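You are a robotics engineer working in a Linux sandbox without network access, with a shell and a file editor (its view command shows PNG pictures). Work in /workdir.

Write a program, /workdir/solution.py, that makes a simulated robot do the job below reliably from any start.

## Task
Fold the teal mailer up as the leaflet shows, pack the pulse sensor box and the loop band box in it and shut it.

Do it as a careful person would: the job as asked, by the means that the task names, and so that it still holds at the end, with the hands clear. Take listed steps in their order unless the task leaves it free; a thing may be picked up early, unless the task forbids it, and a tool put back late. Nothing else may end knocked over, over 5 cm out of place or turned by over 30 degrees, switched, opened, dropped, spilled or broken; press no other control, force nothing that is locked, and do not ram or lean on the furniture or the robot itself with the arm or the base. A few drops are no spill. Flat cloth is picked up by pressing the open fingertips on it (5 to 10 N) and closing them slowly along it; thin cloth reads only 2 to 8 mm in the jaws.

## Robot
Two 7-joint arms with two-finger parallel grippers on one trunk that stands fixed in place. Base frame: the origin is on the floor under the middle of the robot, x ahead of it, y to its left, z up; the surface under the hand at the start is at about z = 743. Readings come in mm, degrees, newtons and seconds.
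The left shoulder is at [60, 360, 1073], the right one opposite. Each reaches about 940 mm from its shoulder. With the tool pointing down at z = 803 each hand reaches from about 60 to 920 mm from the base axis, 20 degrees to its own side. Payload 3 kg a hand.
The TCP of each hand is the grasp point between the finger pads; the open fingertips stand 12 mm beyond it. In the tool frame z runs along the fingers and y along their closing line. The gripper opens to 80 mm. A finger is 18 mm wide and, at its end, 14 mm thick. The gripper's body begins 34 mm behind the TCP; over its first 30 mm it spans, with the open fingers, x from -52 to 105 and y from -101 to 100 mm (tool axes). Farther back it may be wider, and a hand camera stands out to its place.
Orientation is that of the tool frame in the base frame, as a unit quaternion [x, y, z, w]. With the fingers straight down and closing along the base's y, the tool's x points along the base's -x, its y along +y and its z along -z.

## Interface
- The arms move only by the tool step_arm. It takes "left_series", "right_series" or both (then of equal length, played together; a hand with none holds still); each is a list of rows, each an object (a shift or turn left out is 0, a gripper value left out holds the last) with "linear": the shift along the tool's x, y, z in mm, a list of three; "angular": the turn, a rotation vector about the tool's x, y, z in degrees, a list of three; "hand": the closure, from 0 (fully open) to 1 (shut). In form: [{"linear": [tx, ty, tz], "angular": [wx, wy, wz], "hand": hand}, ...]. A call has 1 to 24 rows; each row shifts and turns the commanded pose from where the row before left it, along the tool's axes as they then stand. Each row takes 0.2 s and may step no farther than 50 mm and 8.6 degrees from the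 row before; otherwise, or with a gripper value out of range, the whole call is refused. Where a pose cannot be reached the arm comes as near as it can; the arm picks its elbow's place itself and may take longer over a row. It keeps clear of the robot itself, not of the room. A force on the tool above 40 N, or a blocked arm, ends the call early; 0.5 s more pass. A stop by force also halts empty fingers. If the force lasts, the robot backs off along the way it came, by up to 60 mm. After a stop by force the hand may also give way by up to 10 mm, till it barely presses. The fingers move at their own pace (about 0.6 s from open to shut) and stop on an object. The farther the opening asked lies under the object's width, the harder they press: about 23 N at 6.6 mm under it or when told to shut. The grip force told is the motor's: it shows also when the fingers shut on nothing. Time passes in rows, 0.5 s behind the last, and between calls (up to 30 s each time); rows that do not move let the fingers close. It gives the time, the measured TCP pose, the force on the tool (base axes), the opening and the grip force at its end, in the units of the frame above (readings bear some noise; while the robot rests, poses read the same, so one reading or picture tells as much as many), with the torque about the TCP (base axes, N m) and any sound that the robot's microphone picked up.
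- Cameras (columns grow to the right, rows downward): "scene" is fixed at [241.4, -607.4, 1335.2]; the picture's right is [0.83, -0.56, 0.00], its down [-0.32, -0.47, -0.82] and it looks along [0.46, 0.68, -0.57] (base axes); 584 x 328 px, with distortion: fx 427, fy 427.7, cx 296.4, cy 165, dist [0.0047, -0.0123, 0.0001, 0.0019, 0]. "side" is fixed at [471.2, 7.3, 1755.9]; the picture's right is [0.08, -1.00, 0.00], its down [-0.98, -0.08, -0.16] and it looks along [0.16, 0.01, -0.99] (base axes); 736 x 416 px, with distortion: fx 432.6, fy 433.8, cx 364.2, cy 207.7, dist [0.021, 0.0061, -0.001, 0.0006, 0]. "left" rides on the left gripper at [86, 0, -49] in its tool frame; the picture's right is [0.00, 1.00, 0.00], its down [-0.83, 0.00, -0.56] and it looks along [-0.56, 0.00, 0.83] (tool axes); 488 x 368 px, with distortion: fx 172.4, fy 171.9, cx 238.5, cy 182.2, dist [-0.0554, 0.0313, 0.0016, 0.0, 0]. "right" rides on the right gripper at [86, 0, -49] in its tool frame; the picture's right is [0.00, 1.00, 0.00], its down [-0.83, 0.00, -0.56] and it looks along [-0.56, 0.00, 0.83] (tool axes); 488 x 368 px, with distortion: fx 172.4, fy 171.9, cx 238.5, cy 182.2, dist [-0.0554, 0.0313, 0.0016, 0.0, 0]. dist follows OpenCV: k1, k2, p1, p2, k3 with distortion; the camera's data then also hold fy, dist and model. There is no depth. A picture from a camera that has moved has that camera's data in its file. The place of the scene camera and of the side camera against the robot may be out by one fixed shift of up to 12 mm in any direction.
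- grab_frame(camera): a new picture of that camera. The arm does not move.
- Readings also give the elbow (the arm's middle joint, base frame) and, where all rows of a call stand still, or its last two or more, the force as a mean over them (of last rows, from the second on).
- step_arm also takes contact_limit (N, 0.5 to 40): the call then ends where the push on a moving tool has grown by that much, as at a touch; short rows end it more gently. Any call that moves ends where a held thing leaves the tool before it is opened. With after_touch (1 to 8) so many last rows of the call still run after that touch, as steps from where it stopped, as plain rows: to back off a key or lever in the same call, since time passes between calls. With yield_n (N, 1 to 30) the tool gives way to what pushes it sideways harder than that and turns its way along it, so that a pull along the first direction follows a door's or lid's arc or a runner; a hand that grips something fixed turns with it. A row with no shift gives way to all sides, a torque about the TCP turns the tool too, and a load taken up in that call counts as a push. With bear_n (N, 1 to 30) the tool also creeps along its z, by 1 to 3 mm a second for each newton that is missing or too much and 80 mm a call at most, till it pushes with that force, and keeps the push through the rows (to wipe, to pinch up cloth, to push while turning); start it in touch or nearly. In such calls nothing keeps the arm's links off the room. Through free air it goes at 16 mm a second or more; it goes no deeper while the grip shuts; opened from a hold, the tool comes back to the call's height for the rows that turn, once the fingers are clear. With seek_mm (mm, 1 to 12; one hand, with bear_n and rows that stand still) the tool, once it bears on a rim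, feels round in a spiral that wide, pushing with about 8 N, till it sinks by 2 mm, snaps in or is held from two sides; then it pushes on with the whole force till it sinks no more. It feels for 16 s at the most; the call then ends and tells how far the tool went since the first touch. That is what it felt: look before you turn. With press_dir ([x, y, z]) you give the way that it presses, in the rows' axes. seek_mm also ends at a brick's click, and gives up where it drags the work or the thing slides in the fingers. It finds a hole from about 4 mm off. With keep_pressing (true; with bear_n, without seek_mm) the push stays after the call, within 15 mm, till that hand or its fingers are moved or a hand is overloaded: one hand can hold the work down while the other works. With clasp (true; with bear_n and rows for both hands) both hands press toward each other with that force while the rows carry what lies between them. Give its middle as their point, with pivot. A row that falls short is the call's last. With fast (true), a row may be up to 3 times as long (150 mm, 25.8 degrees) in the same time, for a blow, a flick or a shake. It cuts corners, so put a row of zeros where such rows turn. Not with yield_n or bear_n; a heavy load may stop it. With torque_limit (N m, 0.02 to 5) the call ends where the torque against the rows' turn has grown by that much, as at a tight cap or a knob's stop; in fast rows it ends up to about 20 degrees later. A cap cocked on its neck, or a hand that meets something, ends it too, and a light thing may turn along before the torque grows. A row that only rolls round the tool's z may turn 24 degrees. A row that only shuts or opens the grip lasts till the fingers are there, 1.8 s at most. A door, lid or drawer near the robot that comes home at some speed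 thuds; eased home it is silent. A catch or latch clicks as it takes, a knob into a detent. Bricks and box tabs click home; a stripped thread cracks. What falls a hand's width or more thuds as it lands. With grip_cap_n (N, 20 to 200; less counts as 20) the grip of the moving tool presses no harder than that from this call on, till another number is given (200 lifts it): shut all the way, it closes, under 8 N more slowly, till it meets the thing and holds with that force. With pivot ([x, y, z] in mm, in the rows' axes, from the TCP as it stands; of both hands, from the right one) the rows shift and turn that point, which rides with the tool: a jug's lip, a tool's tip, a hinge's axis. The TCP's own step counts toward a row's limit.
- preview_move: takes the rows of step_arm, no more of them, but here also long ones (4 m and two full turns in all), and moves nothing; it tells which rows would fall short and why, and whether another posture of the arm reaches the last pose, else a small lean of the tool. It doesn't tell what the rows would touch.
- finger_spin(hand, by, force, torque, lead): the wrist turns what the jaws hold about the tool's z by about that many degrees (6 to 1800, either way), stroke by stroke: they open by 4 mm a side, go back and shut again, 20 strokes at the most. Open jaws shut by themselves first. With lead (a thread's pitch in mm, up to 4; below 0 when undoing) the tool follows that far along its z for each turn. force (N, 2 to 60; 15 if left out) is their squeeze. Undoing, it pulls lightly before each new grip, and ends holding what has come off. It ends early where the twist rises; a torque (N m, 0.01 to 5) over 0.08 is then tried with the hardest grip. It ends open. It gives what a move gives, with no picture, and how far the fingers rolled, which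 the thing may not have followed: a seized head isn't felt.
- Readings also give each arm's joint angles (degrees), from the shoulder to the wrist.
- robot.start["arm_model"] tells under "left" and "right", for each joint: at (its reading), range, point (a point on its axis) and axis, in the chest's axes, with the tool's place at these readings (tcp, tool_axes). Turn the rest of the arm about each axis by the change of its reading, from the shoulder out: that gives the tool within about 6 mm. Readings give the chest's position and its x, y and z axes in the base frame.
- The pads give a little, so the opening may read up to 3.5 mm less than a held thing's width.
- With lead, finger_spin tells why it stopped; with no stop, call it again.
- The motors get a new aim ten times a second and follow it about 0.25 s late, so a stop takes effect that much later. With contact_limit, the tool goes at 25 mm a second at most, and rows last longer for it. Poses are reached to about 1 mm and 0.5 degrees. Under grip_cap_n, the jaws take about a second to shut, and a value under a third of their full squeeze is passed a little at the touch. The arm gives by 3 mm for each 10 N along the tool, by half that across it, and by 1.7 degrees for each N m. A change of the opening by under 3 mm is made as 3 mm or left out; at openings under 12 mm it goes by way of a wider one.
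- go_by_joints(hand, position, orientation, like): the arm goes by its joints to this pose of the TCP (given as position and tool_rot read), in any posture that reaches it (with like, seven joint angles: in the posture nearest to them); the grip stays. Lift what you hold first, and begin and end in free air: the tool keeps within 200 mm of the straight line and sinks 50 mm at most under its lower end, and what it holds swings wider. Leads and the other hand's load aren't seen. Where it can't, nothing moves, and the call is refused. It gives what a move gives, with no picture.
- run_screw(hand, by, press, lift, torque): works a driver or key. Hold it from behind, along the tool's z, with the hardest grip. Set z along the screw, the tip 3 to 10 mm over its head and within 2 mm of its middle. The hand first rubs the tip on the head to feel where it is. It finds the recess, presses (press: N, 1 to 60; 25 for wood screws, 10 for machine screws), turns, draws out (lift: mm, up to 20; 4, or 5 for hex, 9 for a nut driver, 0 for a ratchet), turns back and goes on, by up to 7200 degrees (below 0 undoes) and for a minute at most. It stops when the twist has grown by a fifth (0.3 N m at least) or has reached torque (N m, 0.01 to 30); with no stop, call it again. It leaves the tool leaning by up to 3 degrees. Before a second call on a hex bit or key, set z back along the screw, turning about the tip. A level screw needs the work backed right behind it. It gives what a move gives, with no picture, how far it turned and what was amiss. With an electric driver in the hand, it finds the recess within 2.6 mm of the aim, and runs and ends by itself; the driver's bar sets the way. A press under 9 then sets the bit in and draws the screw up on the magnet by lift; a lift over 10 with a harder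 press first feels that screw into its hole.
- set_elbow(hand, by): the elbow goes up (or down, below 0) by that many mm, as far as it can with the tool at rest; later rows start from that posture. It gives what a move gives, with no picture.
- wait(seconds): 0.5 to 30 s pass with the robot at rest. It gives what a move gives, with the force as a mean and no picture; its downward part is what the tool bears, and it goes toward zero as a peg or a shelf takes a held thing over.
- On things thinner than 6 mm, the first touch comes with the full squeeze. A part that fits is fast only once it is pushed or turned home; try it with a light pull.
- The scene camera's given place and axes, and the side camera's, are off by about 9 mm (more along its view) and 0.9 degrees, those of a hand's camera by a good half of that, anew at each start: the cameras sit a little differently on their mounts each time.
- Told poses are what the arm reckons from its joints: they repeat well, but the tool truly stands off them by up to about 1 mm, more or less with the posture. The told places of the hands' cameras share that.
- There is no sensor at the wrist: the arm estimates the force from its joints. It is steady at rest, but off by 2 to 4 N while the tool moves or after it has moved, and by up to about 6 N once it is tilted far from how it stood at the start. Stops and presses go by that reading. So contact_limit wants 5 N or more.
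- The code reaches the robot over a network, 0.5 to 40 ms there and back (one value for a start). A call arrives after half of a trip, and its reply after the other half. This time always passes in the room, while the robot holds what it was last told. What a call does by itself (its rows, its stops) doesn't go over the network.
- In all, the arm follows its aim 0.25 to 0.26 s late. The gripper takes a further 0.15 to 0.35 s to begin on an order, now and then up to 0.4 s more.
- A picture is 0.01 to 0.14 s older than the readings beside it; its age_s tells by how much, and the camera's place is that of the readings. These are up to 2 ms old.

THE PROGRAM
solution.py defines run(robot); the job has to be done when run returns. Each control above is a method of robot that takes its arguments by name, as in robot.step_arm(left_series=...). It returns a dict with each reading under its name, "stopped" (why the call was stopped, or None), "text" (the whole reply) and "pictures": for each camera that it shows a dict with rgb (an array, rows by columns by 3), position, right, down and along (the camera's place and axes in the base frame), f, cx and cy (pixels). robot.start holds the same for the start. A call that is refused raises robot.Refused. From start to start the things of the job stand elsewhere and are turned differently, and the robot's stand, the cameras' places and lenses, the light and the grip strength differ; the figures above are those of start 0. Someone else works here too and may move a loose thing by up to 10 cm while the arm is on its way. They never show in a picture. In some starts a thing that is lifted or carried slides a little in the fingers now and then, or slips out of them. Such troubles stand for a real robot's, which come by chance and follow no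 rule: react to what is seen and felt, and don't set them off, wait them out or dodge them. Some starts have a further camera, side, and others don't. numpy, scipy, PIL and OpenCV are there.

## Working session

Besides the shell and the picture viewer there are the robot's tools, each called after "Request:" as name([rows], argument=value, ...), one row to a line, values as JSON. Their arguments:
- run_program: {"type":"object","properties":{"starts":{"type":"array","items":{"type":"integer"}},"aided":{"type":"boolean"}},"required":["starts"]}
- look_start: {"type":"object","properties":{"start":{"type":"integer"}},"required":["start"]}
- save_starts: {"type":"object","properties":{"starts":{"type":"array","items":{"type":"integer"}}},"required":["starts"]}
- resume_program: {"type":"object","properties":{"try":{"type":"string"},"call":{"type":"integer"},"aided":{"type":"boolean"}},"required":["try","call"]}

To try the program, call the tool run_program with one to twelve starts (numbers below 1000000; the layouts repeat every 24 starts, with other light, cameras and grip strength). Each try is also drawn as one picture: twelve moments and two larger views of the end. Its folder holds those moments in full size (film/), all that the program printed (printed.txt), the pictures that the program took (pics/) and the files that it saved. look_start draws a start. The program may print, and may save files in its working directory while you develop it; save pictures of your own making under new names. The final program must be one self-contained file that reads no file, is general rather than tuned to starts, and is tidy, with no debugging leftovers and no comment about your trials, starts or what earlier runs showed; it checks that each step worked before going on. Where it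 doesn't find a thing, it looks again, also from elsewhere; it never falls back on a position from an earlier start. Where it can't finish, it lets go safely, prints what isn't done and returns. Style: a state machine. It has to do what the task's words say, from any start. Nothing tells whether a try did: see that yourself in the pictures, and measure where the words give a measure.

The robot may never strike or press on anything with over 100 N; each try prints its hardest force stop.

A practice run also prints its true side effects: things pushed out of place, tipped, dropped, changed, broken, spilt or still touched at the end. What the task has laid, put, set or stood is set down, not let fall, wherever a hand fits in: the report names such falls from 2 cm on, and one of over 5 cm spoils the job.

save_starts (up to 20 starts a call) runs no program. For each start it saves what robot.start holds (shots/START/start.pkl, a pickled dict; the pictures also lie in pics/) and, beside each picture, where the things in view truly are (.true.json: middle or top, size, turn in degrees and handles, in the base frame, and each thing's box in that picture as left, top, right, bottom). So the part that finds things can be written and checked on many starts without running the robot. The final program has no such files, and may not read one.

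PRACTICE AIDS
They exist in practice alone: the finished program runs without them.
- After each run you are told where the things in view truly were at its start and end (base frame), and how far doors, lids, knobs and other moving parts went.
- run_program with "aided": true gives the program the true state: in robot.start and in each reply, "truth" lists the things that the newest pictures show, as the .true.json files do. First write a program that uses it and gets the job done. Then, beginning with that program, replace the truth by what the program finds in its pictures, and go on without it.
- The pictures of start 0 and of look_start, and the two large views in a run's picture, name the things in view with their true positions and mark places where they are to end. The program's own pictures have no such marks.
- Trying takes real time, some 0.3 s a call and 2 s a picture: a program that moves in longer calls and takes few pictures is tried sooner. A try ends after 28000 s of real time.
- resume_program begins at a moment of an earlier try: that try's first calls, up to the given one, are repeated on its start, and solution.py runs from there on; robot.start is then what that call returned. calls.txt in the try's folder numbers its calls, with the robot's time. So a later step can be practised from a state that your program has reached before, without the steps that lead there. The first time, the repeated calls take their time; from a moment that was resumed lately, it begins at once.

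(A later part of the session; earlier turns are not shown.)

Request:
run_program(starts=[248,249,250,251,252,253,254,255,256,257,258,259], aided=false)

```text
start 248: the program ran to its end; ended at 867 s after 372 calls; force stops 0; side effects: none; picture: runs/095_start248/film.png
truly, at the start (base frame, mm): teal mailer middle [593.0, 76.0, 745.0], turned -63.0 degrees; pulse sensor box middle [658.0, 379.0, 752.0], turned -84.0 degrees; teal mailer inside top [596.0, 78.0, 746.0], turned -63.0 degrees; loop band box middle [651.0, -317.0, 752.0], turned -118.0 degrees; teal mailer left inner wall middle [504.0, 251.0, 745.0], turned to 0.0 degrees (shut 90.0, open 0.0); teal mailer left wall top middle [519.0, 221.0, 745.0], turned to 0.0 degrees (shut 90.0, open 0.0); teal mailer left outer wall middle [534.0, 191.0, 745.0], turned to -0.0 degrees (shut 90.0, open 0.0); teal mailer left back ear middle [615.0, 221.0, 745.0], turned to 0.0 degrees (shut 90.0, open 0.0); teal mailer left front ear middle [462.0, 144.0, 745.0], turned to -0.0 degrees (shut 90.0, open 0.0); teal mailer right front ear middle [571.0, -70.0, 745.0], turned to -0.0 degrees (shut 90.0, open 0.0); teal mailer left lid wing middle [698.0, 252.0, 745.0], turned to 0.0 degrees (shut 90.0, open 0.0); teal mailer right inner wall middle [682.0, -99.0, 745.0], turned to 0.0 degrees (shut 90.0, open 0.0); teal mailer right wall top middle [667.0, -69.0, 745.0], turned to 0.0 degrees (shut 90.0, open 0.0); teal mailer right outer wall middle [651.0, -39.0, 745.0], turned to -0.0 degrees (shut 90.0, open 0.0); teal mailer back wall middle [671.0, 115.0, 745.0], turned to -0.0 degrees (shut 90.0, open 0.0); teal mailer front wall middle [516.0, 36.0, 745.0], turned to 0.0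 degrees (shut 90.0, open 0.0)
truly, at the end (base frame, mm): teal mailer middle [541.0, -69.0, 745.0], turned -91.0 degrees; pulse sensor box middle [547.0, -34.0, 755.0], turned -1.0 degrees; loop band box middle [547.0, -104.0, 755.0], turned 179.0 degrees; teal mailer right wall top middle [540.0, -164.0, 806.0], turned to 89.3 degrees (shut 90.0, open 0.0); teal mailer left wall top middle [542.0, 26.0, 806.0], turned to 88.4 degrees (shut 90.0, open 0.0); teal mailer left front ear middle [511.0, 26.0, 774.0], turned to 89.5 degrees (shut 90.0, open 0.0); teal mailer right outer wall middle [540.0, -168.0, 776.0], turned to 89.5 degrees (shut 90.0, open 0.0); teal mailer left outer wall middle [542.0, 29.0, 776.0], turned to 89.5 degrees (shut 90.0, open 0.0); teal mailer right inner wall middle [540.0, -161.0, 776.0], turned to 90.0 degrees (shut 90.0, open 0.0); teal mailer left inner wall middle [542.0, 22.0, 776.0], turned to 90.9 degrees (shut 90.0, open 0.0); teal mailer right lid wing middle [541.0, -151.0, 782.0], turned to 102.9 degrees (shut 90.0, open 0.0); teal mailer left lid wing middle [543.0, 13.0, 782.0], turned to 102.0 degrees (shut 90.0, open 0.0); teal mailer right back ear middle [571.0, -165.0, 774.0], turned to 89.5 degrees (shut 90.0, open 0.0); teal mailer left back ear middle [573.0, 26.0, 774.0], turned to 89.5 degrees (shut 90.0, open 0.0); teal mailer front wall middle [484.0, -68.0, 775.0], turned to 89.4 degrees (shut 90.0, open 0.0); teal mailer tuck flap middle [487.0, -68.0, 774.0], turned to 88.1 degrees (shut 90.0, open 0.0)
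truly, parts that move: teal mailer left inner wall turns from 90 (shut) to 0 (open) degrees: 0 at the start, 0 to 105.1 on the way, 90.9 at the end; teal mailer left wall top turns from 90 (shut) to 0 (open) degrees: 0 at the start, -0.2 to 97.1 on the way, 88.4 at the end; teal mailer left outer wall turns from 90 (shut) to 0 (open) degrees: -0 at the start, -2.2 to 90.4 on the way, 89.5 at the end; teal mailer left back ear turns from 90 (shut) to 0 (open) degrees: 0 at the start, -42.8 to 140.7 on the way, 89.5 at the end; teal mailer left front ear turns from 90 (shut) to 0 (open) degrees: -0 at the start, -45.4 to 145 on the way, 89.5 at the end; teal mailer right front ear turns from 90 (shut) to 0 (open) degrees: -0 at the start, -45.4 to 146.1 on the way, 89.5 at the end; teal mailer left lid wing turns from 90 (shut) to 0 (open) degrees: 0 at the start, 0 to 170.2 on the way, 102 at the end; teal mailer right inner wall turns from 90 (shut) to 0 (open) degrees: 0 at the start, 0 to 102.4 on the way, 90 at the end
The mailer is folded, packed and shut.

start 249: the program ran to its end; ended at 865 s after 362 calls; force stops 0; side effects: none; picture: runs/095_start249/film.png
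truly, at the start (base frame, mm): teal mailer middle [577.0, 28.0, 737.0], turned -53.0 degrees; pulse sensor box middle [680.0, 380.0, 744.0], turned 101.0 degrees; teal mailer inside top [580.0, 31.0, 738.0], turned -53.0 degrees; loop band box middle [616.0, -253.0, 744.0], turned 117.0 degrees; teal mailer right front ear middle [580.0, -119.0, 737.0], turned to -0.0 degrees (shut 90.0, open 0.0); teal mailer left back ear middle [573.0, 176.0, 737.0], turned to 0.0 degrees (shut 90.0, open 0.0); teal mailer left wall top middle [479.0, 159.0, 737.0], turned to 0.0 degrees (shut 90.0, open 0.0); teal mailer left inner wall middle [459.0, 185.0, 737.0], turned to 0.0 degrees (shut 90.0, open 0.0); teal mailer left outer wall middle [499.0, 132.0, 737.0], turned to -0.0 degrees (shut 90.0, open 0.0); teal mailer left lid wing middle [650.0, 220.0, 737.0], turned to 0.0 degrees (shut 90.0, open 0.0); teal mailer right outer wall middle [654.0, -75.0, 737.0], turned to -0.0 degrees (shut 90.0, open 0.0); teal mailer right wall top middle [675.0, -102.0, 737.0], turned to 0.0 degrees (shut 90.0, open 0.0); teal mailer front wall middle [508.0, -24.0, 737.0], turned to 0.0 degrees (shut 90.0, open 0.0); teal mailer right inner wall middle [695.0, -128.0, 737.0], turned to 0.0 degrees (shut 90.0, open 0.0); teal mailer back wall middle [647.0, 81.0, 737.0], turned to -0.0 degrees (shut 90.0, open 0.0); teal mailer left front ear middle [436.0, 73.0, 737.0], turned to -0.0 degrees (shut 90.0, open 0.0)
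truly, at the end (base frame, mm): teal mailer middle [537.0, -65.0, 737.0], turned -85.0 degrees; pulse sensor box middle [538.0, -30.0, 747.0], turned -175.0 degrees; teal mailer left wall top middle [529.0, 30.0, 798.0], turned to 87.7 degrees (shut 90.0, open 0.0); teal mailer left front ear middle [497.0, 27.0, 766.0], turned to 89.5 degrees (shut 90.0, open 0.0); teal mailer right wall top middle [544.0, -160.0, 798.0], turned to 89.1 degrees (shut 90.0, open 0.0); teal mailer right front ear middle [512.0, -163.0, 766.0], turned to 89.5 degrees (shut 90.0, open 0.0); teal mailer left outer wall middle [529.0, 33.0, 767.0], turned to 89.5 degrees (shut 90.0, open 0.0); teal mailer left inner wall middle [529.0, 26.0, 768.0], turned to 91.6 degrees (shut 90.0, open 0.0); teal mailer left lid wing middle [531.0, 17.0, 773.0], turned to 103.1 degrees (shut 90.0, open 0.0); teal mailer right outer wall middle [545.0, -163.0, 767.0], turned to 89.5 degrees (shut 90.0, open 0.0); teal mailer right inner wall middle [544.0, -156.0, 768.0], turned to 90.2 degrees (shut 90.0, open 0.0); teal mailer right lid wing middle [544.0, -147.0, 773.0], turned to 102.7 degrees (shut 90.0, open 0.0); teal mailer left back ear middle [560.0, 32.0, 765.0], turned to 89.5 degrees (shut 90.0, open 0.0); teal mailer right back ear middle [575.0, -157.0, 765.0], turned to 89.5 degrees (shut 90.0, open 0.0); teal mailer front wall middle [480.0, -70.0, 767.0], turned to 89.2 degrees (shut 90.0, open 0.0); teal mailer tuck flap middle [483.0, -70.0, 766.0], turned to 88.3 degrees (shut 90.0, open 0.0)
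truly, parts that move: teal mailer right front ear turns from 90 (shut) to 0 (open) degrees: -0 at the start, -42.6 to 143.5 on the way, 89.5 at the end; teal mailer left back ear turns from 90 (shut) to 0 (open) degrees: 0 at the start, -38.9 to 142.7 on the way, 89.5 at the end; teal mailer left wall top turns from 90 (shut) to 0 (open) degrees: 0 at the start, -0.3 to 89.2 on the way, 87.7 at the end; teal mailer left inner wall turns from 90 (shut) to 0 (open) degrees: 0 at the start, 0 to 106.4 on the way, 91.6 at the end; teal mailer left outer wall turns from 90 (shut) to 0 (open) degrees: -0 at the start, -2.1 to 90.4 on the way, 89.5 at the end; teal mailer left lid wing turns from 90 (shut) to 0 (open) degrees: 0 at the start, 0 to 171.9 on the way, 103.1 at the end; teal mailer right outer wall turns from 90 (shut) to 0 (open) degrees: -0 at the start, -2.1 to 90.4 on the way, 89.5 at the end; teal mailer right wall top turns from 90 (shut) to 0 (open) degrees: 0 at the start, -0.2 to 90.4 on the way, 89.1 at the end
The mailer is folded, packed and shut.

start 250: the program ran to its end; ended at 860 s after 367 calls; force stops 0; side effects: none; picture: runs/095_start250/film.png
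truly, at the start (base frame, mm): teal mailer middle [575.0, -24.0, 736.0], turned -103.0 degrees; pulse sensor box middle [593.0, 317.0, 743.0], turned -113.0 degrees; teal mailer inside top [579.0, -25.0, 737.0], turned -103.0 degrees; loop band box middle [664.0, -333.0, 743.0], turned 97.0 degrees; teal mailer left inner wall middle [618.0, 167.0, 736.0], turned to 0.0 degrees (shut 90.0, open 0.0); teal mailer left wall top middle [611.0, 135.0, 736.0], turned to 0.0 degrees (shut 90.0, open 0.0); teal mailer left front ear middle [518.0, 112.0, 736.0], turned to -0.0 degrees (shut 90.0, open 0.0); teal mailer left outer wall middle [603.0, 102.0, 736.0], turned to -0.0 degrees (shut 90.0, open 0.0); teal mailer right inner wall middle [532.0, -215.0, 736.0], turned to 0.0 degrees (shut 90.0, open 0.0); teal mailer right back ear middle [632.0, -160.0, 736.0], turned to 0.0 degrees (shut 90.0, open 0.0); teal mailer right wall top middle [539.0, -183.0, 736.0], turned to 0.0 degrees (shut 90.0, open 0.0); teal mailer right lid wing middle [720.0, -169.0, 736.0], turned to 0.0 degrees (shut 90.0, open 0.0); teal mailer right outer wall middle [547.0, -150.0, 736.0], turned to -0.0 degrees (shut 90.0, open 0.0); teal mailer left back ear middle [685.0, 74.0, 736.0], turned to 0.0 degrees (shut 90.0, open 0.0); teal mailer right front ear middle [465.0, -122.0, 736.0], turned to -0.0 degrees (shut 90.0, open 0.0); teal mailer front wall middle [490.0, -5.0, 736.0], turned to 0.0 degrees (shut 90.0, open 0.0)
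truly, at the end (base frame, mm): teal mailer middle [522.0, -70.0, 736.0], turned -92.0 degrees; pulse sensor box middle [527.0, -35.0, 746.0], turned 178.0 degrees; teal mailer inside top [526.0, -71.0, 737.0], turned -92.0 degrees; loop band box middle [526.0, -104.0, 746.0], turned 178.0 degrees; teal mailer right wall top middle [518.0, -165.0, 797.0], turned to 87.7 degrees (shut 90.0, open 0.0); teal mailer right front ear middle [487.0, -164.0, 765.0], turned to 89.5 degrees (shut 90.0, open 0.0); teal mailer left wall top middle [526.0, 25.0, 797.0], turned to 87.9 degrees (shut 90.0, open 0.0); teal mailer left front ear middle [494.0, 26.0, 765.0], turned to 89.5 degrees (shut 90.0, open 0.0); teal mailer right outer wall middle [518.0, -169.0, 767.0], turned to 89.5 degrees (shut 90.0, open 0.0); teal mailer right inner wall middle [519.0, -162.0, 767.0], turned to 91.6 degrees (shut 90.0, open 0.0); teal mailer left outer wall middle [526.0, 28.0, 767.0], turned to 89.5 degrees (shut 90.0, open 0.0); teal mailer right lid wing middle [520.0, -153.0, 772.0], turned to 100.1 degrees (shut 90.0, open 0.0); teal mailer left inner wall middle [526.0, 21.0, 767.0], turned to 91.4 degrees (shut 90.0, open 0.0); teal mailer left lid wing middle [527.0, 12.0, 773.0], turned to 101.7 degrees (shut 90.0, open 0.0); teal mailer right back ear middle [549.0, -167.0, 765.0], turned to 89.5 degrees (shut 90.0, open 0.0); teal mailer left back ear middle [557.0, 23.0, 765.0], turned to 89.5 degrees (shut 90.0, open 0.0)
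truly, parts that move: teal mailer left inner wall turns from 90 (shut) to 0 (open) degrees: 0 at the start, 0 to 105.4 on the way, 91.4 at the end; teal mailer left wall top turns from 90 (shut) to 0 (open) degrees: 0 at the start, -0.2 to 93.2 on the way, 87.9 at the end; teal mailer left front ear turns from 90 (shut) to 0 (open) degrees: -0 at the start, -49.3 to 145.5 on the way, 89.5 at the end; teal mailer left outer wall turns from 90 (shut) to 0 (open) degrees: -0 at the start, -2.1 to 90.4 on the way, 89.5 at the end; teal mailer right inner wall turns from 90 (shut) to 0 (open) degrees: 0 at the start, 0 to 108.4 on the way, 91.6 at the end; teal mailer right back ear turns from 90 (shut) to 0 (open) degrees: 0 at the start, -47.4 to 143.4 on the way, 89.5 at the end; teal mailer right wall top turns from 90 (shut) to 0 (open) degrees: 0 at the start, -0.2 to 89.5 on the way, 87.7 at the end; teal mailer right lid wing turns from 90 (shut) to 0 (open) degrees: 0 at the start, 0 to 168.7 on the way, 100.1 at the end
The mailer is folded, packed and shut.

start 251: the program ran to its end; ended at 870 s after 371 calls; force stops 1, the hardest at 40 N; side effects: none; picture: runs/095_start251/film.png
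truly, at the start (base frame, mm): teal mailer middle [584.0, 38.0, 739.0], turned -91.0 degrees; pulse sensor box middle [731.0, 289.0, 746.0], turned -118.0 degrees; teal mailer inside top [588.0, 38.0, 740.0], turned -91.0 degrees; loop band box middle [602.0, -280.0, 746.0], turned 21.0 degrees; teal mailer left inner wall middle [586.0, 234.0, 739.0], turned to 0.0 degrees (shut 90.0, open 0.0); teal mailer left wall top middle [586.0, 201.0, 739.0], turned to 0.0 degrees (shut 90.0, open 0.0); teal mailer left outer wall middle [585.0, 167.0, 739.0], turned to -0.0 degrees (shut 90.0, open 0.0); teal mailer left front ear middle [500.0, 159.0, 739.0], turned to -0.0 degrees (shut 90.0, open 0.0); teal mailer right inner wall middle [581.0, -158.0, 739.0], turned to 0.0 degrees (shut 90.0, open 0.0); teal mailer right wall top middle [582.0, -125.0, 739.0], turned to 0.0 degrees (shut 90.0, open 0.0); teal mailer left back ear middle [671.0, 157.0, 739.0], turned to 0.0 degrees (shut 90.0, open 0.0); teal mailer right outer wall middle [582.0, -91.0, 739.0], turned to -0.0 degrees (shut 90.0, open 0.0); teal mailer right back ear middle [668.0, -83.0, 739.0], turned to 0.0 degrees (shut 90.0, open 0.0); teal mailer right front ear middle [497.0, -81.0, 739.0], turned to -0.0 degrees (shut 90.0, open 0.0); teal mailer front wall middle [497.0, 39.0, 739.0], turned to 0.0 degrees (shut 90.0, open 0.0); teal mailer left lid wing middle [758.0, 145.0, 739.0], turned to 0.0 degrees (shut 90.0, open 0.0)
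truly, at the end (base frame, mm): teal mailer middle [527.0, -70.0, 739.0], turned -88.0 degrees; pulse sensor box middle [532.0, -36.0, 749.0], turned -178.0 degrees; teal mailer inside top [531.0, -70.0, 740.0], turned -88.0 degrees; teal mailer left wall top middle [524.0, 25.0, 800.0], turned to 88.6 degrees (shut 90.0, open 0.0); teal mailer right wall top middle [530.0, -165.0, 800.0], turned to 91.2 degrees (shut 90.0, open 0.0); teal mailer left front ear middle [492.0, 24.0, 768.0], turned to 89.5 degrees (shut 90.0, open 0.0); teal mailer right front ear middle [499.0, -166.0, 768.0], turned to 89.5 degrees (shut 90.0, open 0.0); teal mailer left outer wall middle [524.0, 28.0, 769.0], turned to 89.5 degrees (shut 90.0, open 0.0); teal mailer right outer wall middle [531.0, -169.0, 769.0], turned to 89.6 degrees (shut 90.0, open 0.0); teal mailer left inner wall middle [524.0, 21.0, 770.0], turned to 90.7 degrees (shut 90.0, open 0.0); teal mailer left lid wing middle [525.0, 12.0, 775.0], turned to 102.0 degrees (shut 90.0, open 0.0); teal mailer right inner wall middle [530.0, -162.0, 769.0], turned to 88.2 degrees (shut 90.0, open 0.0); teal mailer right lid wing middle [531.0, -152.0, 775.0], turned to 102.2 degrees (shut 90.0, open 0.0); teal mailer left back ear middle [555.0, 26.0, 767.0], turned to 89.5 degrees (shut 90.0, open 0.0); teal mailer right back ear middle [561.0, -164.0, 767.0], turned to 89.5 degrees (shut 90.0, open 0.0); teal mailer front wall middle [470.0, -72.0, 769.0], turned to 89.3 degrees (shut 90.0, open 0.0)
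truly, parts that move: teal mailer left inner wall turns from 90 (shut) to 0 (open) degrees: 0 at the start, 0 to 108.1 on the way, 90.7 at the end; teal mailer left wall top turns from 90 (shut) to 0 (open) degrees: 0 at the start, -0.2 to 92.4 on the way, 88.6 at the end; teal mailer left outer wall turns from 90 (shut) to 0 (open) degrees: -0 at the start, -2.1 to 90.4 on the way, 89.5 at the end; teal mailer left front ear turns from 90 (shut) to 0 (open) degrees: -0 at the start, -47.8 to 146.6 on the way, 89.5 at the end; teal mailer right inner wall turns from 90 (shut) to 0 (open) degrees: 0 at the start, 0 to 109.6 on the way, 88.2 at the end; teal mailer right wall top turns from 90 (shut) to 0 (open) degrees: 0 at the start, -0.2 to 92.5 on the way, 91.2 at the end; teal mailer left back ear turns from 90 (shut) to 0 (open) degrees: 0 at the start, -43.4 to 142.2 on the way, 89.5 at the end; teal mailer right outer wall turns from 90 (shut) to 0 (open) degrees: -0 at the start, -2.1 to 90.3 on the way, 89.6 at the end
The mailer is folded, packed and shut.

start 252: the program ran to its end; ended at 921 s after 405 calls; force stops 1, the hardest at 40 N; side effects: none; picture: runs/095_start252/film.png
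truly, at the start (base frame, mm): teal mailer middle [642.0, -112.0, 741.0], turned -10.0 degrees; pulse sensor box middle [695.0, 257.0, 748.0], turned 115.0 degrees; teal mailer inside top [642.0, -108.0, 742.0], turned -10.0 degrees; loop band box middle [662.0, -365.0, 748.0], turned -122.0 degrees; teal mailer tuck flap middle [685.0, 139.0, 741.0], turned to -0.0 degrees (shut 90.0, open 0.0); teal mailer left lid wing middle [563.0, 78.0, 741.0], turned to 0.0 degrees (shut 90.0, open 0.0); teal mailer lid middle [671.0, 58.0, 741.0], turned to -0.0 degrees (shut 90.0, open 0.0); teal mailer left back ear middle [538.0, -7.0, 741.0], turned to 0.0 degrees (shut 90.0, open 0.0); teal mailer back wall middle [656.0, -26.0, 741.0], turned to -0.0 degrees (shut 90.0, open 0.0); teal mailer right lid wing middle [779.0, 40.0, 741.0], turned to 0.0 degrees (shut 90.0, open 0.0); teal mailer left front ear middle [509.0, -176.0, 741.0], turned to -0.0 degrees (shut 90.0, open 0.0); teal mailer front wall middle [627.0, -197.0, 741.0], turned to 0.0 degrees (shut 90.0, open 0.0); teal mailer right back ear middle [774.0, -48.0, 741.0], turned to 0.0 degrees (shut 90.0, open 0.0); teal mailer left outer wall middle [515.0, -90.0, 741.0], turned to -0.0 degrees (shut 90.0, open 0.0); teal mailer left wall top middle [481.0, -84.0, 741.0], turned to -0.0 degrees (shut 90.0, open 0.0); teal mailer left inner wall middle [448.0, -78.0, 741.0], turned to -0.0 degrees (shut 90.0, open 0.0)
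truly, at the end (base frame, mm): teal mailer middle [560.0, -71.0, 741.0], turned -91.0 degrees; pulse sensor box middle [564.0, -36.0, 751.0], turned 179.0 degrees; teal mailer inside top [564.0, -71.0, 742.0], turned -91.0 degrees; loop band box middle [566.0, -107.0, 751.0], turned 179.0 degrees; teal mailer right wall top middle [559.0, -166.0, 802.0], turned to 87.3 degrees (shut 90.0, open 0.0); teal mailer right front ear middle [527.0, -165.0, 770.0], turned to 89.5 degrees (shut 90.0, open 0.0); teal mailer left wall top middle [562.0, 24.0, 802.0], turned to 87.4 degrees (shut 90.0, open 0.0); teal mailer left front ear middle [530.0, 25.0, 770.0], turned to 89.5 degrees (shut 90.0, open 0.0); teal mailer right outer wall middle [558.0, -169.0, 771.0], turned to 89.6 degrees (shut 90.0, open 0.0); teal mailer right inner wall middle [559.0, -162.0, 772.0], turned to 92.0 degrees (shut 90.0, open 0.0); teal mailer left outer wall middle [562.0, 28.0, 771.0], turned to 89.5 degrees (shut 90.0, open 0.0); teal mailer right lid wing middle [560.0, -153.0, 777.0], turned to 102.7 degrees (shut 90.0, open 0.0); teal mailer left inner wall middle [562.0, 20.0, 772.0], turned to 91.9 degrees (shut 90.0, open 0.0); teal mailer left lid wing middle [563.0, 12.0, 777.0], turned to 100.6 degrees (shut 90.0, open 0.0); teal mailer right back ear middle [590.0, -167.0, 769.0], turned to 89.5 degrees (shut 90.0, open 0.0); teal mailer left back ear middle [593.0, 24.0, 769.0], turned to 89.5 degrees (shut 90.0, open 0.0)
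truly, parts that move: teal mailer tuck flap turns from 90 (shut) to 0 (open) degrees: -0 at the start, -0 to 109.5 on the way, 88.1 at the end; teal mailer left lid wing turns from 90 (shut) to 0 (open) degrees: 0 at the start, 0 to 172 on the way, 100.6 at the end; teal mailer lid turns from 90 (shut) to 0 (open) degrees: -0 at the start, -0.9 to 91.5 on the way, 91.5 at the end; teal mailer left back ear turns from 90 (shut) to 0 (open) degrees: 0 at the start, -39.4 to 141.2 on the way, 89.5 at the end; teal mailer back wall turns from 90 (shut) to 0 (open) degrees: -0 at the start, -1.9 to 150.7 on the way, 91 at the end; teal mailer right lid wing turns from 90 (shut) to 0 (open) degrees: 0 at the start, -0.1 to 171.5 on the way, 102.7 at the end; teal mailer left front ear turns from 90 (shut) to 0 (open) degrees: -0 at the start, -46.7 to 143.6 on the way, 89.5 at the end; teal mailer front wall turns from 90 (shut) to 0 (open) degrees: 0 at the start, -5.1 to 152.9 on the way, 89.3 at the end
Trouble with raising the back wall: a move ended early: stopped in row 6 (left hand): the force on the tool passed its limit at 40 N (the readings are from after the stop); the commanded pose is now the measured one
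The mailer is folded, packed and shut.

start 253: the program ran to its end; ended at 840 s after 350 calls; force stops 0; side effects: none; picture: runs/095_start253/film.png
truly, at the start (base frame, mm): teal mailer middle [559.0, -62.0, 751.0], turned -101.0 degrees; pulse sensor box middle [538.0, 252.0, 759.0], turned 110.0 degrees; teal mailer inside top [563.0, -63.0, 753.0], turned -101.0 degrees; loop band box middle [609.0, -478.0, 758.0], turned -20.0 degrees; teal mailer left inner wall middle [597.0, 130.0, 751.0], turned to 0.0 degrees (shut 90.0, open 0.0); teal mailer left wall top middle [590.0, 97.0, 751.0], turned to 0.0 degrees (shut 90.0, open 0.0); teal mailer left outer wall middle [584.0, 64.0, 751.0], turned to -0.0 degrees (shut 90.0, open 0.0); teal mailer right back ear middle [619.0, -197.0, 751.0], turned to 0.0 degrees (shut 90.0, open 0.0); teal mailer right inner wall middle [521.0, -255.0, 751.0], turned to 0.0 degrees (shut 90.0, open 0.0); teal mailer left back ear middle [666.0, 39.0, 751.0], turned to 0.0 degrees (shut 90.0, open 0.0); teal mailer right wall top middle [527.0, -222.0, 751.0], turned to 0.0 degrees (shut 90.0, open 0.0); teal mailer left front ear middle [498.0, 72.0, 751.0], turned to -0.0 degrees (shut 90.0, open 0.0); teal mailer right lid wing middle [707.0, -203.0, 751.0], turned to 0.0 degrees (shut 90.0, open 0.0); teal mailer right outer wall middle [534.0, -189.0, 751.0], turned to -0.0 degrees (shut 90.0, open 0.0); teal mailer left lid wing middle [750.0, 11.0, 751.0], turned to 0.0 degrees (shut 90.0, open 0.0); teal mailer right front ear middle [451.0, -163.0, 751.0], turned to -0.0 degrees (shut 90.0, open 0.0)
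truly, at the end (base frame, mm): teal mailer middle [521.0, -73.0, 751.0], turned -95.0 degrees; pulse sensor box middle [528.0, -39.0, 762.0], turned 175.0 degrees; teal mailer inside top [525.0, -74.0, 753.0], turned -95.0 degrees; loop band box middle [523.0, -109.0, 761.0], turned -6.0 degrees; teal mailer right wall top middle [512.0, -168.0, 812.0], turned to 91.6 degrees (shut 90.0, open 0.0); teal mailer right front ear middle [480.0, -165.0, 781.0], turned to 89.5 degrees (shut 90.0, open 0.0); teal mailer left wall top middle [530.0, 21.0, 812.0], turned to 88.4 degrees (shut 90.0, open 0.0); teal mailer left front ear middle [498.0, 24.0, 781.0], turned to 89.5 degrees (shut 90.0, open 0.0); teal mailer right outer wall middle [512.0, -172.0, 782.0], turned to 89.6 degrees (shut 90.0, open 0.0); teal mailer right inner wall middle [512.0, -164.0, 782.0], turned to 87.8 degrees (shut 90.0, open 0.0); teal mailer right lid wing middle [514.0, -156.0, 788.0], turned to 101.9 degrees (shut 90.0, open 0.0); teal mailer left outer wall middle [530.0, 25.0, 782.0], turned to 89.5 degrees (shut 90.0, open 0.0); teal mailer left inner wall middle [530.0, 18.0, 782.0], turned to 91.0 degrees (shut 90.0, open 0.0); teal mailer left lid wing middle [530.0, 9.0, 788.0], turned to 100.9 degrees (shut 90.0, open 0.0); teal mailer right back ear middle [543.0, -171.0, 780.0], turned to 89.5 degrees (shut 90.0, open 0.0); teal mailer left back ear middle [561.0, 18.0, 780.0], turned to 89.5 degrees (shut 90.0, open 0.0)
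truly, parts that move: teal mailer left inner wall turns from 90 (shut) to 0 (open) degrees: 0 at the start, 0 to 107.1 on the way, 91 at the end; teal mailer left wall top turns from 90 (shut) to 0 (open) degrees: 0 at the start, -0.2 to 91.6 on the way, 88.4 at the end; teal mailer left outer wall turns from 90 (shut) to 0 (open) degrees: -0 at the start, -2.1 to 90.4 on the way, 89.5 at the end; teal mailer right back ear turns from 90 (shut) to 0 (open) degrees: 0 at the start, -44 to 141.9 on the way, 89.5 at the end; teal mailer right inner wall turns from 90 (shut) to 0 (open) degrees: 0 at the start, 0 to 107 on the way, 87.8 at the end; teal mailer left back ear turns from 90 (shut) to 0 (open) degrees: 0 at the start, -44 to 143.2 on the way, 89.5 at the end; teal mailer right wall top turns from 90 (shut) to 0 (open) degrees: 0 at the start, -0.2 to 92.9 on the way, 91.6 at the end; teal mailer left front ear turns from 90 (shut) to 0 (open) degrees: -0 at the start, -44.2 to 142.7 on the way, 89.5 at the end
The mailer is folded, packed and shut.

start 254: the program ran to its end; ended at 862 s after 364 calls; force stops 0; side effects: none; picture: runs/095_start254/film.png
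truly, at the start (base frame, mm): teal mailer middle [578.0, 132.0, 739.0], turned -133.0 degrees; pulse sensor box middle [664.0, 414.0, 746.0], turned -5.0 degrees; teal mailer inside top [581.0, 130.0, 740.0], turned -133.0 degrees; loop band box middle [759.0, -359.0, 746.0], turned 56.0 degrees; teal mailer left front ear middle [597.0, 278.0, 739.0], turned to -0.0 degrees (shut 90.0, open 0.0); teal mailer right lid wing middle [631.0, -66.0, 739.0], turned to 0.0 degrees (shut 90.0, open 0.0); teal mailer front wall middle [515.0, 191.0, 739.0], turned to 0.0 degrees (shut 90.0, open 0.0); teal mailer left outer wall middle [666.0, 227.0, 739.0], turned to -0.0 degrees (shut 90.0, open 0.0); teal mailer left wall top middle [689.0, 252.0, 739.0], turned to 0.0 degrees (shut 90.0, open 0.0); teal mailer tuck flap middle [764.0, -41.0, 739.0], turned to -0.0 degrees (shut 90.0, open 0.0); teal mailer left inner wall middle [712.0, 276.0, 739.0], turned to 0.0 degrees (shut 90.0, open 0.0); teal mailer right back ear middle [559.0, -14.0, 739.0], turned to 0.0 degrees (shut 90.0, open 0.0); teal mailer lid middle [705.0, 15.0, 739.0], turned to -0.0 degrees (shut 90.0, open 0.0); teal mailer right inner wall middle [445.0, -12.0, 739.0], turned to 0.0 degrees (shut 90.0, open 0.0); teal mailer right front ear middle [434.0, 103.0, 739.0], turned to -0.0 degrees (shut 90.0, open 0.0); teal mailer left back ear middle [722.0, 162.0, 739.0], turned to 0.0 degrees (shut 90.0, open 0.0)
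truly, at the end (base frame, mm): teal mailer middle [530.0, -69.0, 739.0], turned -93.0 degrees; pulse sensor box middle [537.0, -35.0, 749.0], turned -3.0 degrees; teal mailer inside top [534.0, -69.0, 740.0], turned -93.0 degrees; loop band box middle [531.0, -105.0, 749.0], turned -3.0 degrees; teal mailer right wall top middle [525.0, -164.0, 800.0], turned to 90.2 degrees (shut 90.0, open 0.0); teal mailer left wall top middle [534.0, 26.0, 800.0], turned to 87.8 degrees (shut 90.0, open 0.0); teal mailer right front ear middle [493.0, -163.0, 768.0], turned to 89.5 degrees (shut 90.0, open 0.0); teal mailer left front ear middle [503.0, 27.0, 768.0], turned to 89.5 degrees (shut 90.0, open 0.0); teal mailer right outer wall middle [525.0, -168.0, 770.0], turned to 89.5 degrees (shut 90.0, open 0.0); teal mailer left outer wall middle [534.0, 29.0, 770.0], turned to 89.5 degrees (shut 90.0, open 0.0); teal mailer right inner wall middle [525.0, -161.0, 770.0], turned to 89.2 degrees (shut 90.0, open 0.0); teal mailer right lid wing middle [527.0, -151.0, 776.0], turned to 103.3 degrees (shut 90.0, open 0.0); teal mailer left inner wall middle [534.0, 22.0, 770.0], turned to 91.6 degrees (shut 90.0, open 0.0); teal mailer left lid wing middle [535.0, 13.0, 776.0], turned to 102.5 degrees (shut 90.0, open 0.0); teal mailer right back ear middle [556.0, -166.0, 768.0], turned to 89.5 degrees (shut 90.0, open 0.0); teal mailer left back ear middle [565.0, 24.0, 768.0], turned to 89.5 degrees (shut 90.0, open 0.0)
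truly, parts that move: teal mailer left front ear turns from 90 (shut) to 0 (open) degrees: -0 at the start, -53.6 to 145.2 on the way, 89.5 at the end; teal mailer right lid wing turns from 90 (shut) to 0 (open) degrees: 0 at the start, 0 to 172 on the way, 103.3 at the end; teal mailer front wall turns from 90 (shut) to 0 (open) degrees: 0 at the start, -5.3 to 154.9 on the way, 89.3 at the end; teal mailer left outer wall turns from 90 (shut) to 0 (open) degrees: -0 at the start, -2.1 to 90.4 on the way, 89.5 at the end; teal mailer left wall top turns from 90 (shut) to 0 (open) degrees: 0 at the start, -0.2 to 89.7 on the way, 87.8 at the end; teal mailer tuck flap turns from 90 (shut) to 0 (open) degrees: -0 at the start, -0 to 109.8 on the way, 88.1 at the end; teal mailer left inner wall turns from 90 (shut) to 0 (open) degrees: 0 at the start, 0 to 106.8 on the way, 91.6 at the end; teal mailer right back ear turns from 90 (shut) to 0 (open) degrees: 0 at the start, -48.4 to 143.5 on the way, 89.5 at the end
The mailer is folded, packed and shut.

start 255: the program ran to its end; ended at 878 s after 373 calls; force stops 1, the hardest at 40 N; side effects: none; picture: runs/095_start255/film.png
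truly, at the start (base frame, mm): teal mailer middle [619.0, 23.0, 742.0], turned -40.0 degrees; pulse sensor box middle [781.0, 443.0, 749.0], turned 15.0 degrees; teal mailer inside top [621.0, 26.0, 743.0], turned -40.0 degrees; loop band box middle [552.0, -230.0, 749.0], turned 108.0 degrees; teal mailer right front ear middle [656.0, -119.0, 742.0], turned to -0.0 degrees (shut 90.0, open 0.0); teal mailer front wall middle [563.0, -44.0, 742.0], turned to 0.0 degrees (shut 90.0, open 0.0); teal mailer right outer wall middle [718.0, -59.0, 742.0], turned to -0.0 degrees (shut 90.0, open 0.0); teal mailer right wall top middle [744.0, -81.0, 742.0], turned to 0.0 degrees (shut 90.0, open 0.0); teal mailer left front ear middle [472.0, 34.0, 742.0], turned to -0.0 degrees (shut 90.0, open 0.0); teal mailer right inner wall middle [770.0, -102.0, 742.0], turned to 0.0 degrees (shut 90.0, open 0.0); teal mailer left outer wall middle [519.0, 106.0, 742.0], turned to -0.0 degrees (shut 90.0, open 0.0); teal mailer right back ear middle [765.0, 13.0, 742.0], turned to 0.0 degrees (shut 90.0, open 0.0); teal mailer back wall middle [674.0, 90.0, 742.0], turned to -0.0 degrees (shut 90.0, open 0.0); teal mailer left wall top middle [493.0, 127.0, 742.0], turned to -0.0 degrees (shut 90.0, open 0.0); teal mailer left inner wall middle [467.0, 148.0, 742.0], turned to 0.0 degrees (shut 90.0, open 0.0); teal mailer left back ear middle [581.0, 166.0, 742.0], turned to 0.0 degrees (shut 90.0, open 0.0)
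truly, at the end (base frame, mm): teal mailer middle [538.0, -54.0, 742.0], turned -94.0 degrees; pulse sensor box middle [545.0, -20.0, 752.0], turned -4.0 degrees; teal mailer inside top [542.0, -54.0, 743.0], turned -94.0 degrees; loop band box middle [540.0, -89.0, 752.0], turned 176.0 degrees; teal mailer right wall top middle [531.0, -149.0, 803.0], turned to 87.7 degrees (shut 90.0, open 0.0); teal mailer right front ear middle [499.0, -146.0, 771.0], turned to 89.5 degrees (shut 90.0, open 0.0); teal mailer left wall top middle [545.0, 41.0, 803.0], turned to 88.2 degrees (shut 90.0, open 0.0); teal mailer left front ear middle [513.0, 43.0, 771.0], turned to 89.5 degrees (shut 90.0, open 0.0); teal mailer right outer wall middle [531.0, -152.0, 773.0], turned to 89.5 degrees (shut 90.0, open 0.0); teal mailer right inner wall middle [531.0, -145.0, 773.0], turned to 91.7 degrees (shut 90.0, open 0.0); teal mailer right lid wing middle [533.0, -136.0, 779.0], turned to 102.1 degrees (shut 90.0, open 0.0); teal mailer left outer wall middle [545.0, 44.0, 773.0], turned to 89.5 degrees (shut 90.0, open 0.0); teal mailer left inner wall middle [545.0, 37.0, 773.0], turned to 91.1 degrees (shut 90.0, open 0.0); teal mailer left lid wing middle [545.0, 28.0, 779.0], turned to 102.7 degrees (shut 90.0, open 0.0); teal mailer right back ear middle [562.0, -151.0, 771.0], turned to 89.5 degrees (shut 90.0, open 0.0); teal mailer left back ear middle [576.0, 39.0, 771.0], turned to 89.5 degrees (shut 90.0, open 0.0)
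truly, parts that move: teal mailer right front ear turns from 90 (shut) to 0 (open) degrees: -0 at the start, -40.9 to 144.1 on the way, 89.5 at the end; teal mailer front wall turns from 90 (shut) to 0 (open) degrees: 0 at the start, -3.4 to 151.4 on the way, 89.3 at the end; teal mailer right outer wall turns from 90 (shut) to 0 (open) degrees: -0 at the start, -2.1 to 90.4 on the way, 89.5 at the end; teal mailer right wall top turns from 90 (shut) to 0 (open) degrees: 0 at the start, -0.2 to 89.5 on the way, 87.7 at the end; teal mailer left front ear turns from 90 (shut) to 0 (open) degrees: -0 at the start, -40.9 to 143.5 on the way, 89.5 at the end; teal mailer right inner wall turns from 90 (shut) to 0 (open) degrees: 0 at the start, 0 to 109.6 on the way, 91.7 at the end; teal mailer left outer wall turns from 90 (shut) to 0 (open) degrees: -0 at the start, -2.1 to 90.4 on the way, 89.5 at the end; teal mailer right back ear turns from 90 (shut) to 0 (open) degrees: 0 at the start, -46.7 to 142.3 on the way, 89.5 at the end
Trouble with raising the back wall: a move ended early: stopped in row 6 (left hand): the force on the tool passed its limit at 40 N (the readings are from after the stop); the commanded pose is now the measured one
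The mailer is folded, packed and shut.

start 256: the program ran to its end; ended at 856 s after 368 calls; force stops 0; side effects: none; picture: runs/095_start256/film.png
truly, at the start (base frame, mm): teal mailer middle [561.0, 7.0, 746.0], turned -122.0 degrees; pulse sensor box middle [617.0, 318.0, 754.0], turned 132.0 degrees; teal mailer inside top [564.0, 5.0, 748.0], turned -122.0 degrees; loop band box middle [611.0, -268.0, 753.0], turned -62.0 degrees; teal mailer left front ear middle [552.0, 154.0, 746.0], turned to -0.0 degrees (shut 90.0, open 0.0); teal mailer left inner wall middle [665.0, 173.0, 746.0], turned to 0.0 degrees (shut 90.0, open 0.0); teal mailer left wall top middle [647.0, 145.0, 746.0], turned to 0.0 degrees (shut 90.0, open 0.0); teal mailer right inner wall middle [456.0, -159.0, 746.0], turned to 0.0 degrees (shut 90.0, open 0.0); teal mailer left outer wall middle [629.0, 116.0, 746.0], turned to -0.0 degrees (shut 90.0, open 0.0); teal mailer right wall top middle [474.0, -131.0, 746.0], turned to 0.0 degrees (shut 90.0, open 0.0); teal mailer right back ear middle [569.0, -140.0, 746.0], turned to 0.0 degrees (shut 90.0, open 0.0); teal mailer right outer wall middle [492.0, -102.0, 746.0], turned to -0.0 degrees (shut 90.0, open 0.0); teal mailer right lid wing middle [649.0, -178.0, 746.0], turned to 0.0 degrees (shut 90.0, open 0.0); teal mailer front wall middle [487.0, 53.0, 746.0], turned to 0.0 degrees (shut 90.0, open 0.0); teal mailer right front ear middle [424.0, -49.0, 746.0], turned to -0.0 degrees (shut 90.0, open 0.0); teal mailer left back ear middle [697.0, 63.0, 746.0], turned to 0.0 degrees (shut 90.0, open 0.0)
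truly, at the end (base frame, mm): teal mailer middle [534.0, -73.0, 746.0], turned -94.0 degrees; pulse sensor box middle [539.0, -38.0, 757.0], turned 176.0 degrees; teal mailer inside top [538.0, -73.0, 748.0], turned -94.0 degrees; loop band box middle [537.0, -109.0, 756.0], turned -4.0 degrees; teal mailer right wall top middle [527.0, -168.0, 807.0], turned to 88.5 degrees (shut 90.0, open 0.0); teal mailer right front ear middle [496.0, -165.0, 776.0], turned to 89.5 degrees (shut 90.0, open 0.0); teal mailer left wall top middle [540.0, 22.0, 807.0], turned to 88.1 degrees (shut 90.0, open 0.0); teal mailer left front ear middle [508.0, 24.0, 776.0], turned to 89.5 degrees (shut 90.0, open 0.0); teal mailer right outer wall middle [527.0, -171.0, 777.0], turned to 89.5 degrees (shut 90.0, open 0.0); teal mailer right inner wall middle [528.0, -164.0, 777.0], turned to 90.8 degrees (shut 90.0, open 0.0); teal mailer left outer wall middle [540.0, 26.0, 777.0], turned to 89.5 degrees (shut 90.0, open 0.0); teal mailer right lid wing middle [529.0, -155.0, 783.0], turned to 101.0 degrees (shut 90.0, open 0.0); teal mailer left inner wall middle [540.0, 19.0, 777.0], turned to 91.2 degrees (shut 90.0, open 0.0); teal mailer left lid wing middle [540.0, 9.0, 783.0], turned to 103.3 degrees (shut 90.0, open 0.0); teal mailer right back ear middle [558.0, -170.0, 775.0], turned to 89.5 degrees (shut 90.0, open 0.0); teal mailer left back ear middle [571.0, 20.0, 775.0], turned to 89.5 degrees (shut 90.0, open 0.0)
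truly, parts that move: teal mailer left front ear turns from 90 (shut) to 0 (open) degrees: -0 at the start, -45.2 to 141.9 on the way, 89.5 at the end; teal mailer left inner wall turns from 90 (shut) to 0 (open) degrees: 0 at the start, 0 to 106.5 on the way, 91.2 at the end; teal mailer left wall top turns from 90 (shut) to 0 (open) degrees: 0 at the start, -0.2 to 92.7 on the way, 88.1 at the end; teal mailer right inner wall turns from 90 (shut) to 0 (open) degrees: 0 at the start, 0 to 105.2 on the way, 90.8 at the end; teal mailer left outer wall turns from 90 (shut) to 0 (open) degrees: -0 at the start, -2.3 to 90.4 on the way, 89.5 at the end; teal mailer right wall top turns from 90 (shut) to 0 (open) degrees: 0 at the start, -0.2 to 89.7 on the way, 88.5 at the end; teal mailer right back ear turns from 90 (shut) to 0 (open) degrees: 0 at the start, -48.7 to 142.6 on the way, 89.5 at the end; teal mailer right outer wall turns from 90 (shut) to 0 (open) degrees: -0 at the start, -2.1 to 90.4 on the way, 89.5 at the end
The mailer is folded, packed and shut.

start 257: the program ran to its end; ended at 863 s after 374 calls; force stops 0; side effects: none; picture: runs/095_start257/film.png
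truly, at the start (base frame, mm): teal mailer middle [615.0, 31.0, 735.0], turned -33.0 degrees; pulse sensor box middle [582.0, 336.0, 742.0], turned -52.0 degrees; teal mailer inside top [617.0, 35.0, 736.0], turned -33.0 degrees; loop band box middle [582.0, -351.0, 742.0], turned 94.0 degrees; teal mailer left inner wall middle [450.0, 138.0, 735.0], turned to 0.0 degrees (shut 90.0, open 0.0); teal mailer left back ear middle [561.0, 168.0, 735.0], turned to 0.0 degrees (shut 90.0, open 0.0); teal mailer left wall top middle [478.0, 120.0, 735.0], turned to -0.0 degrees (shut 90.0, open 0.0); teal mailer left outer wall middle [507.0, 102.0, 735.0], turned to -0.0 degrees (shut 90.0, open 0.0); teal mailer front wall middle [567.0, -41.0, 735.0], turned to 0.0 degrees (shut 90.0, open 0.0); teal mailer left lid wing middle [618.0, 236.0, 735.0], turned to 0.0 degrees (shut 90.0, open 0.0); teal mailer right front ear middle [668.0, -106.0, 735.0], turned to -0.0 degrees (shut 90.0, open 0.0); teal mailer left front ear middle [467.0, 25.0, 735.0], turned to -0.0 degrees (shut 90.0, open 0.0); teal mailer back wall middle [662.0, 104.0, 735.0], turned to -0.0 degrees (shut 90.0, open 0.0); teal mailer lid middle [709.0, 176.0, 735.0], turned to -0.0 degrees (shut 90.0, open 0.0); teal mailer right outer wall middle [723.0, -39.0, 735.0], turned to -0.0 degrees (shut 90.0, open 0.0); teal mailer right wall top middle [751.0, -58.0, 735.0], turned to 0.0 degrees (shut 90.0, open 0.0)
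truly, at the end (base frame, mm): teal mailer middle [528.0, -72.0, 735.0], turned -91.0 degrees; pulse sensor box middle [534.0, -36.0, 745.0], turned -2.0 degrees; teal mailer inside top [532.0, -72.0, 736.0], turned -91.0 degrees; teal mailer right wall top middle [526.0, -167.0, 796.0], turned to 88.0 degrees (shut 90.0, open 0.0); teal mailer left wall top middle [531.0, 23.0, 796.0], turned to 87.9 degrees (shut 90.0, open 0.0); teal mailer right front ear middle [494.0, -166.0, 764.0], turned to 89.5 degrees (shut 90.0, open 0.0); teal mailer left front ear middle [499.0, 24.0, 764.0], turned to 89.5 degrees (shut 90.0, open 0.0); teal mailer right outer wall middle [526.0, -170.0, 766.0], turned to 89.5 degrees (shut 90.0, open 0.0); teal mailer left outer wall middle [531.0, 27.0, 766.0], turned to 89.5 degrees (shut 90.0, open 0.0); teal mailer right inner wall middle [526.0, -163.0, 766.0], turned to 91.3 degrees (shut 90.0, open 0.0); teal mailer left inner wall middle [531.0, 20.0, 766.0], turned to 91.4 degrees (shut 90.0, open 0.0); teal mailer right lid wing middle [527.0, -154.0, 772.0], turned to 101.6 degrees (shut 90.0, open 0.0); teal mailer left lid wing middle [531.0, 11.0, 772.0], turned to 100.8 degrees (shut 90.0, open 0.0); teal mailer right back ear middle [557.0, -168.0, 764.0], turned to 89.5 degrees (shut 90.0, open 0.0); teal mailer left back ear middle [562.0, 23.0, 764.0], turned to 89.5 degrees (shut 90.0, open 0.0); teal mailer front wall middle [471.0, -70.0, 765.0], turned to 89.3 degrees (shut 90.0, open 0.0)
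truly, parts that move: teal mailer left inner wall turns from 90 (shut) to 0 (open) degrees: 0 at the start, 0 to 106.1 on the way, 91.4 at the end; teal mailer left back ear turns from 90 (shut) to 0 (open) degrees: 0 at the start, -42.2 to 141.7 on the way, 89.5 at the end; teal mailer left wall top turns from 90 (shut) to 0 (open) degrees: -0 at the start, -0.2 to 92.1 on the way, 87.9 at the end; teal mailer left outer wall turns from 90 (shut) to 0 (open) degrees: -0 at the start, -2.1 to 90.4 on the way, 89.5 at the end; teal mailer front wall turns from 90 (shut) to 0 (open) degrees: 0 at the start, -3.7 to 151.8 on the way, 89.3 at the end; teal mailer left lid wing turns from 90 (shut) to 0 (open) degrees: 0 at the start, 0 to 168.5 on the way, 100.8 at the end; teal mailer right front ear turns from 90 (shut) to 0 (open) degrees: -0 at the start, -42.8 to 143.3 on the way, 89.5 at the end; teal mailer left front ear turns from 90 (shut) to 0 (open) degrees: -0 at the start, -42.8 to 144.1 on the way, 89.5 at the end
The mailer is folded, packed and shut.

start 258: the program ran to its end; ended at 877 s after 376 calls; force stops 1, the hardest at 40 N; side effects: none; picture: runs/095_start258/film.png
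truly, at the start (base frame, mm): teal mailer middle [595.0, 47.0, 746.0], turned -69.0 degrees; pulse sensor box middle [749.0, 393.0, 753.0], turned -70.0 degrees; teal mailer inside top [599.0, 48.0, 747.0], turned -69.0 degrees; loop band box middle [685.0, -249.0, 753.0], turned -127.0 degrees; teal mailer left inner wall middle [524.0, 230.0, 746.0], turned to 0.0 degrees (shut 90.0, open 0.0); teal mailer right inner wall middle [666.0, -136.0, 746.0], turned to 0.0 degrees (shut 90.0, open 0.0); teal mailer right wall top middle [654.0, -105.0, 746.0], turned to 0.0 degrees (shut 90.0, open 0.0); teal mailer left wall top middle [536.0, 199.0, 746.0], turned to 0.0 degrees (shut 90.0, open 0.0); teal mailer left back ear middle [631.0, 190.0, 746.0], turned to 0.0 degrees (shut 90.0, open 0.0); teal mailer right outer wall middle [642.0, -73.0, 746.0], turned to -0.0 degrees (shut 90.0, open 0.0); teal mailer right front ear middle [559.0, -96.0, 746.0], turned to -0.0 degrees (shut 90.0, open 0.0); teal mailer left lid wing middle [717.0, 212.0, 746.0], turned to 0.0 degrees (shut 90.0, open 0.0); teal mailer left outer wall middle [548.0, 167.0, 746.0], turned to -0.0 degrees (shut 90.0, open 0.0); teal mailer right back ear middle [718.0, -34.0, 746.0], turned to 0.0 degrees (shut 90.0, open 0.0); teal mailer left front ear middle [472.0, 127.0, 746.0], turned to -0.0 degrees (shut 90.0, open 0.0); teal mailer front wall middle [514.0, 15.0, 746.0], turned to 0.0 degrees (shut 90.0, open 0.0)
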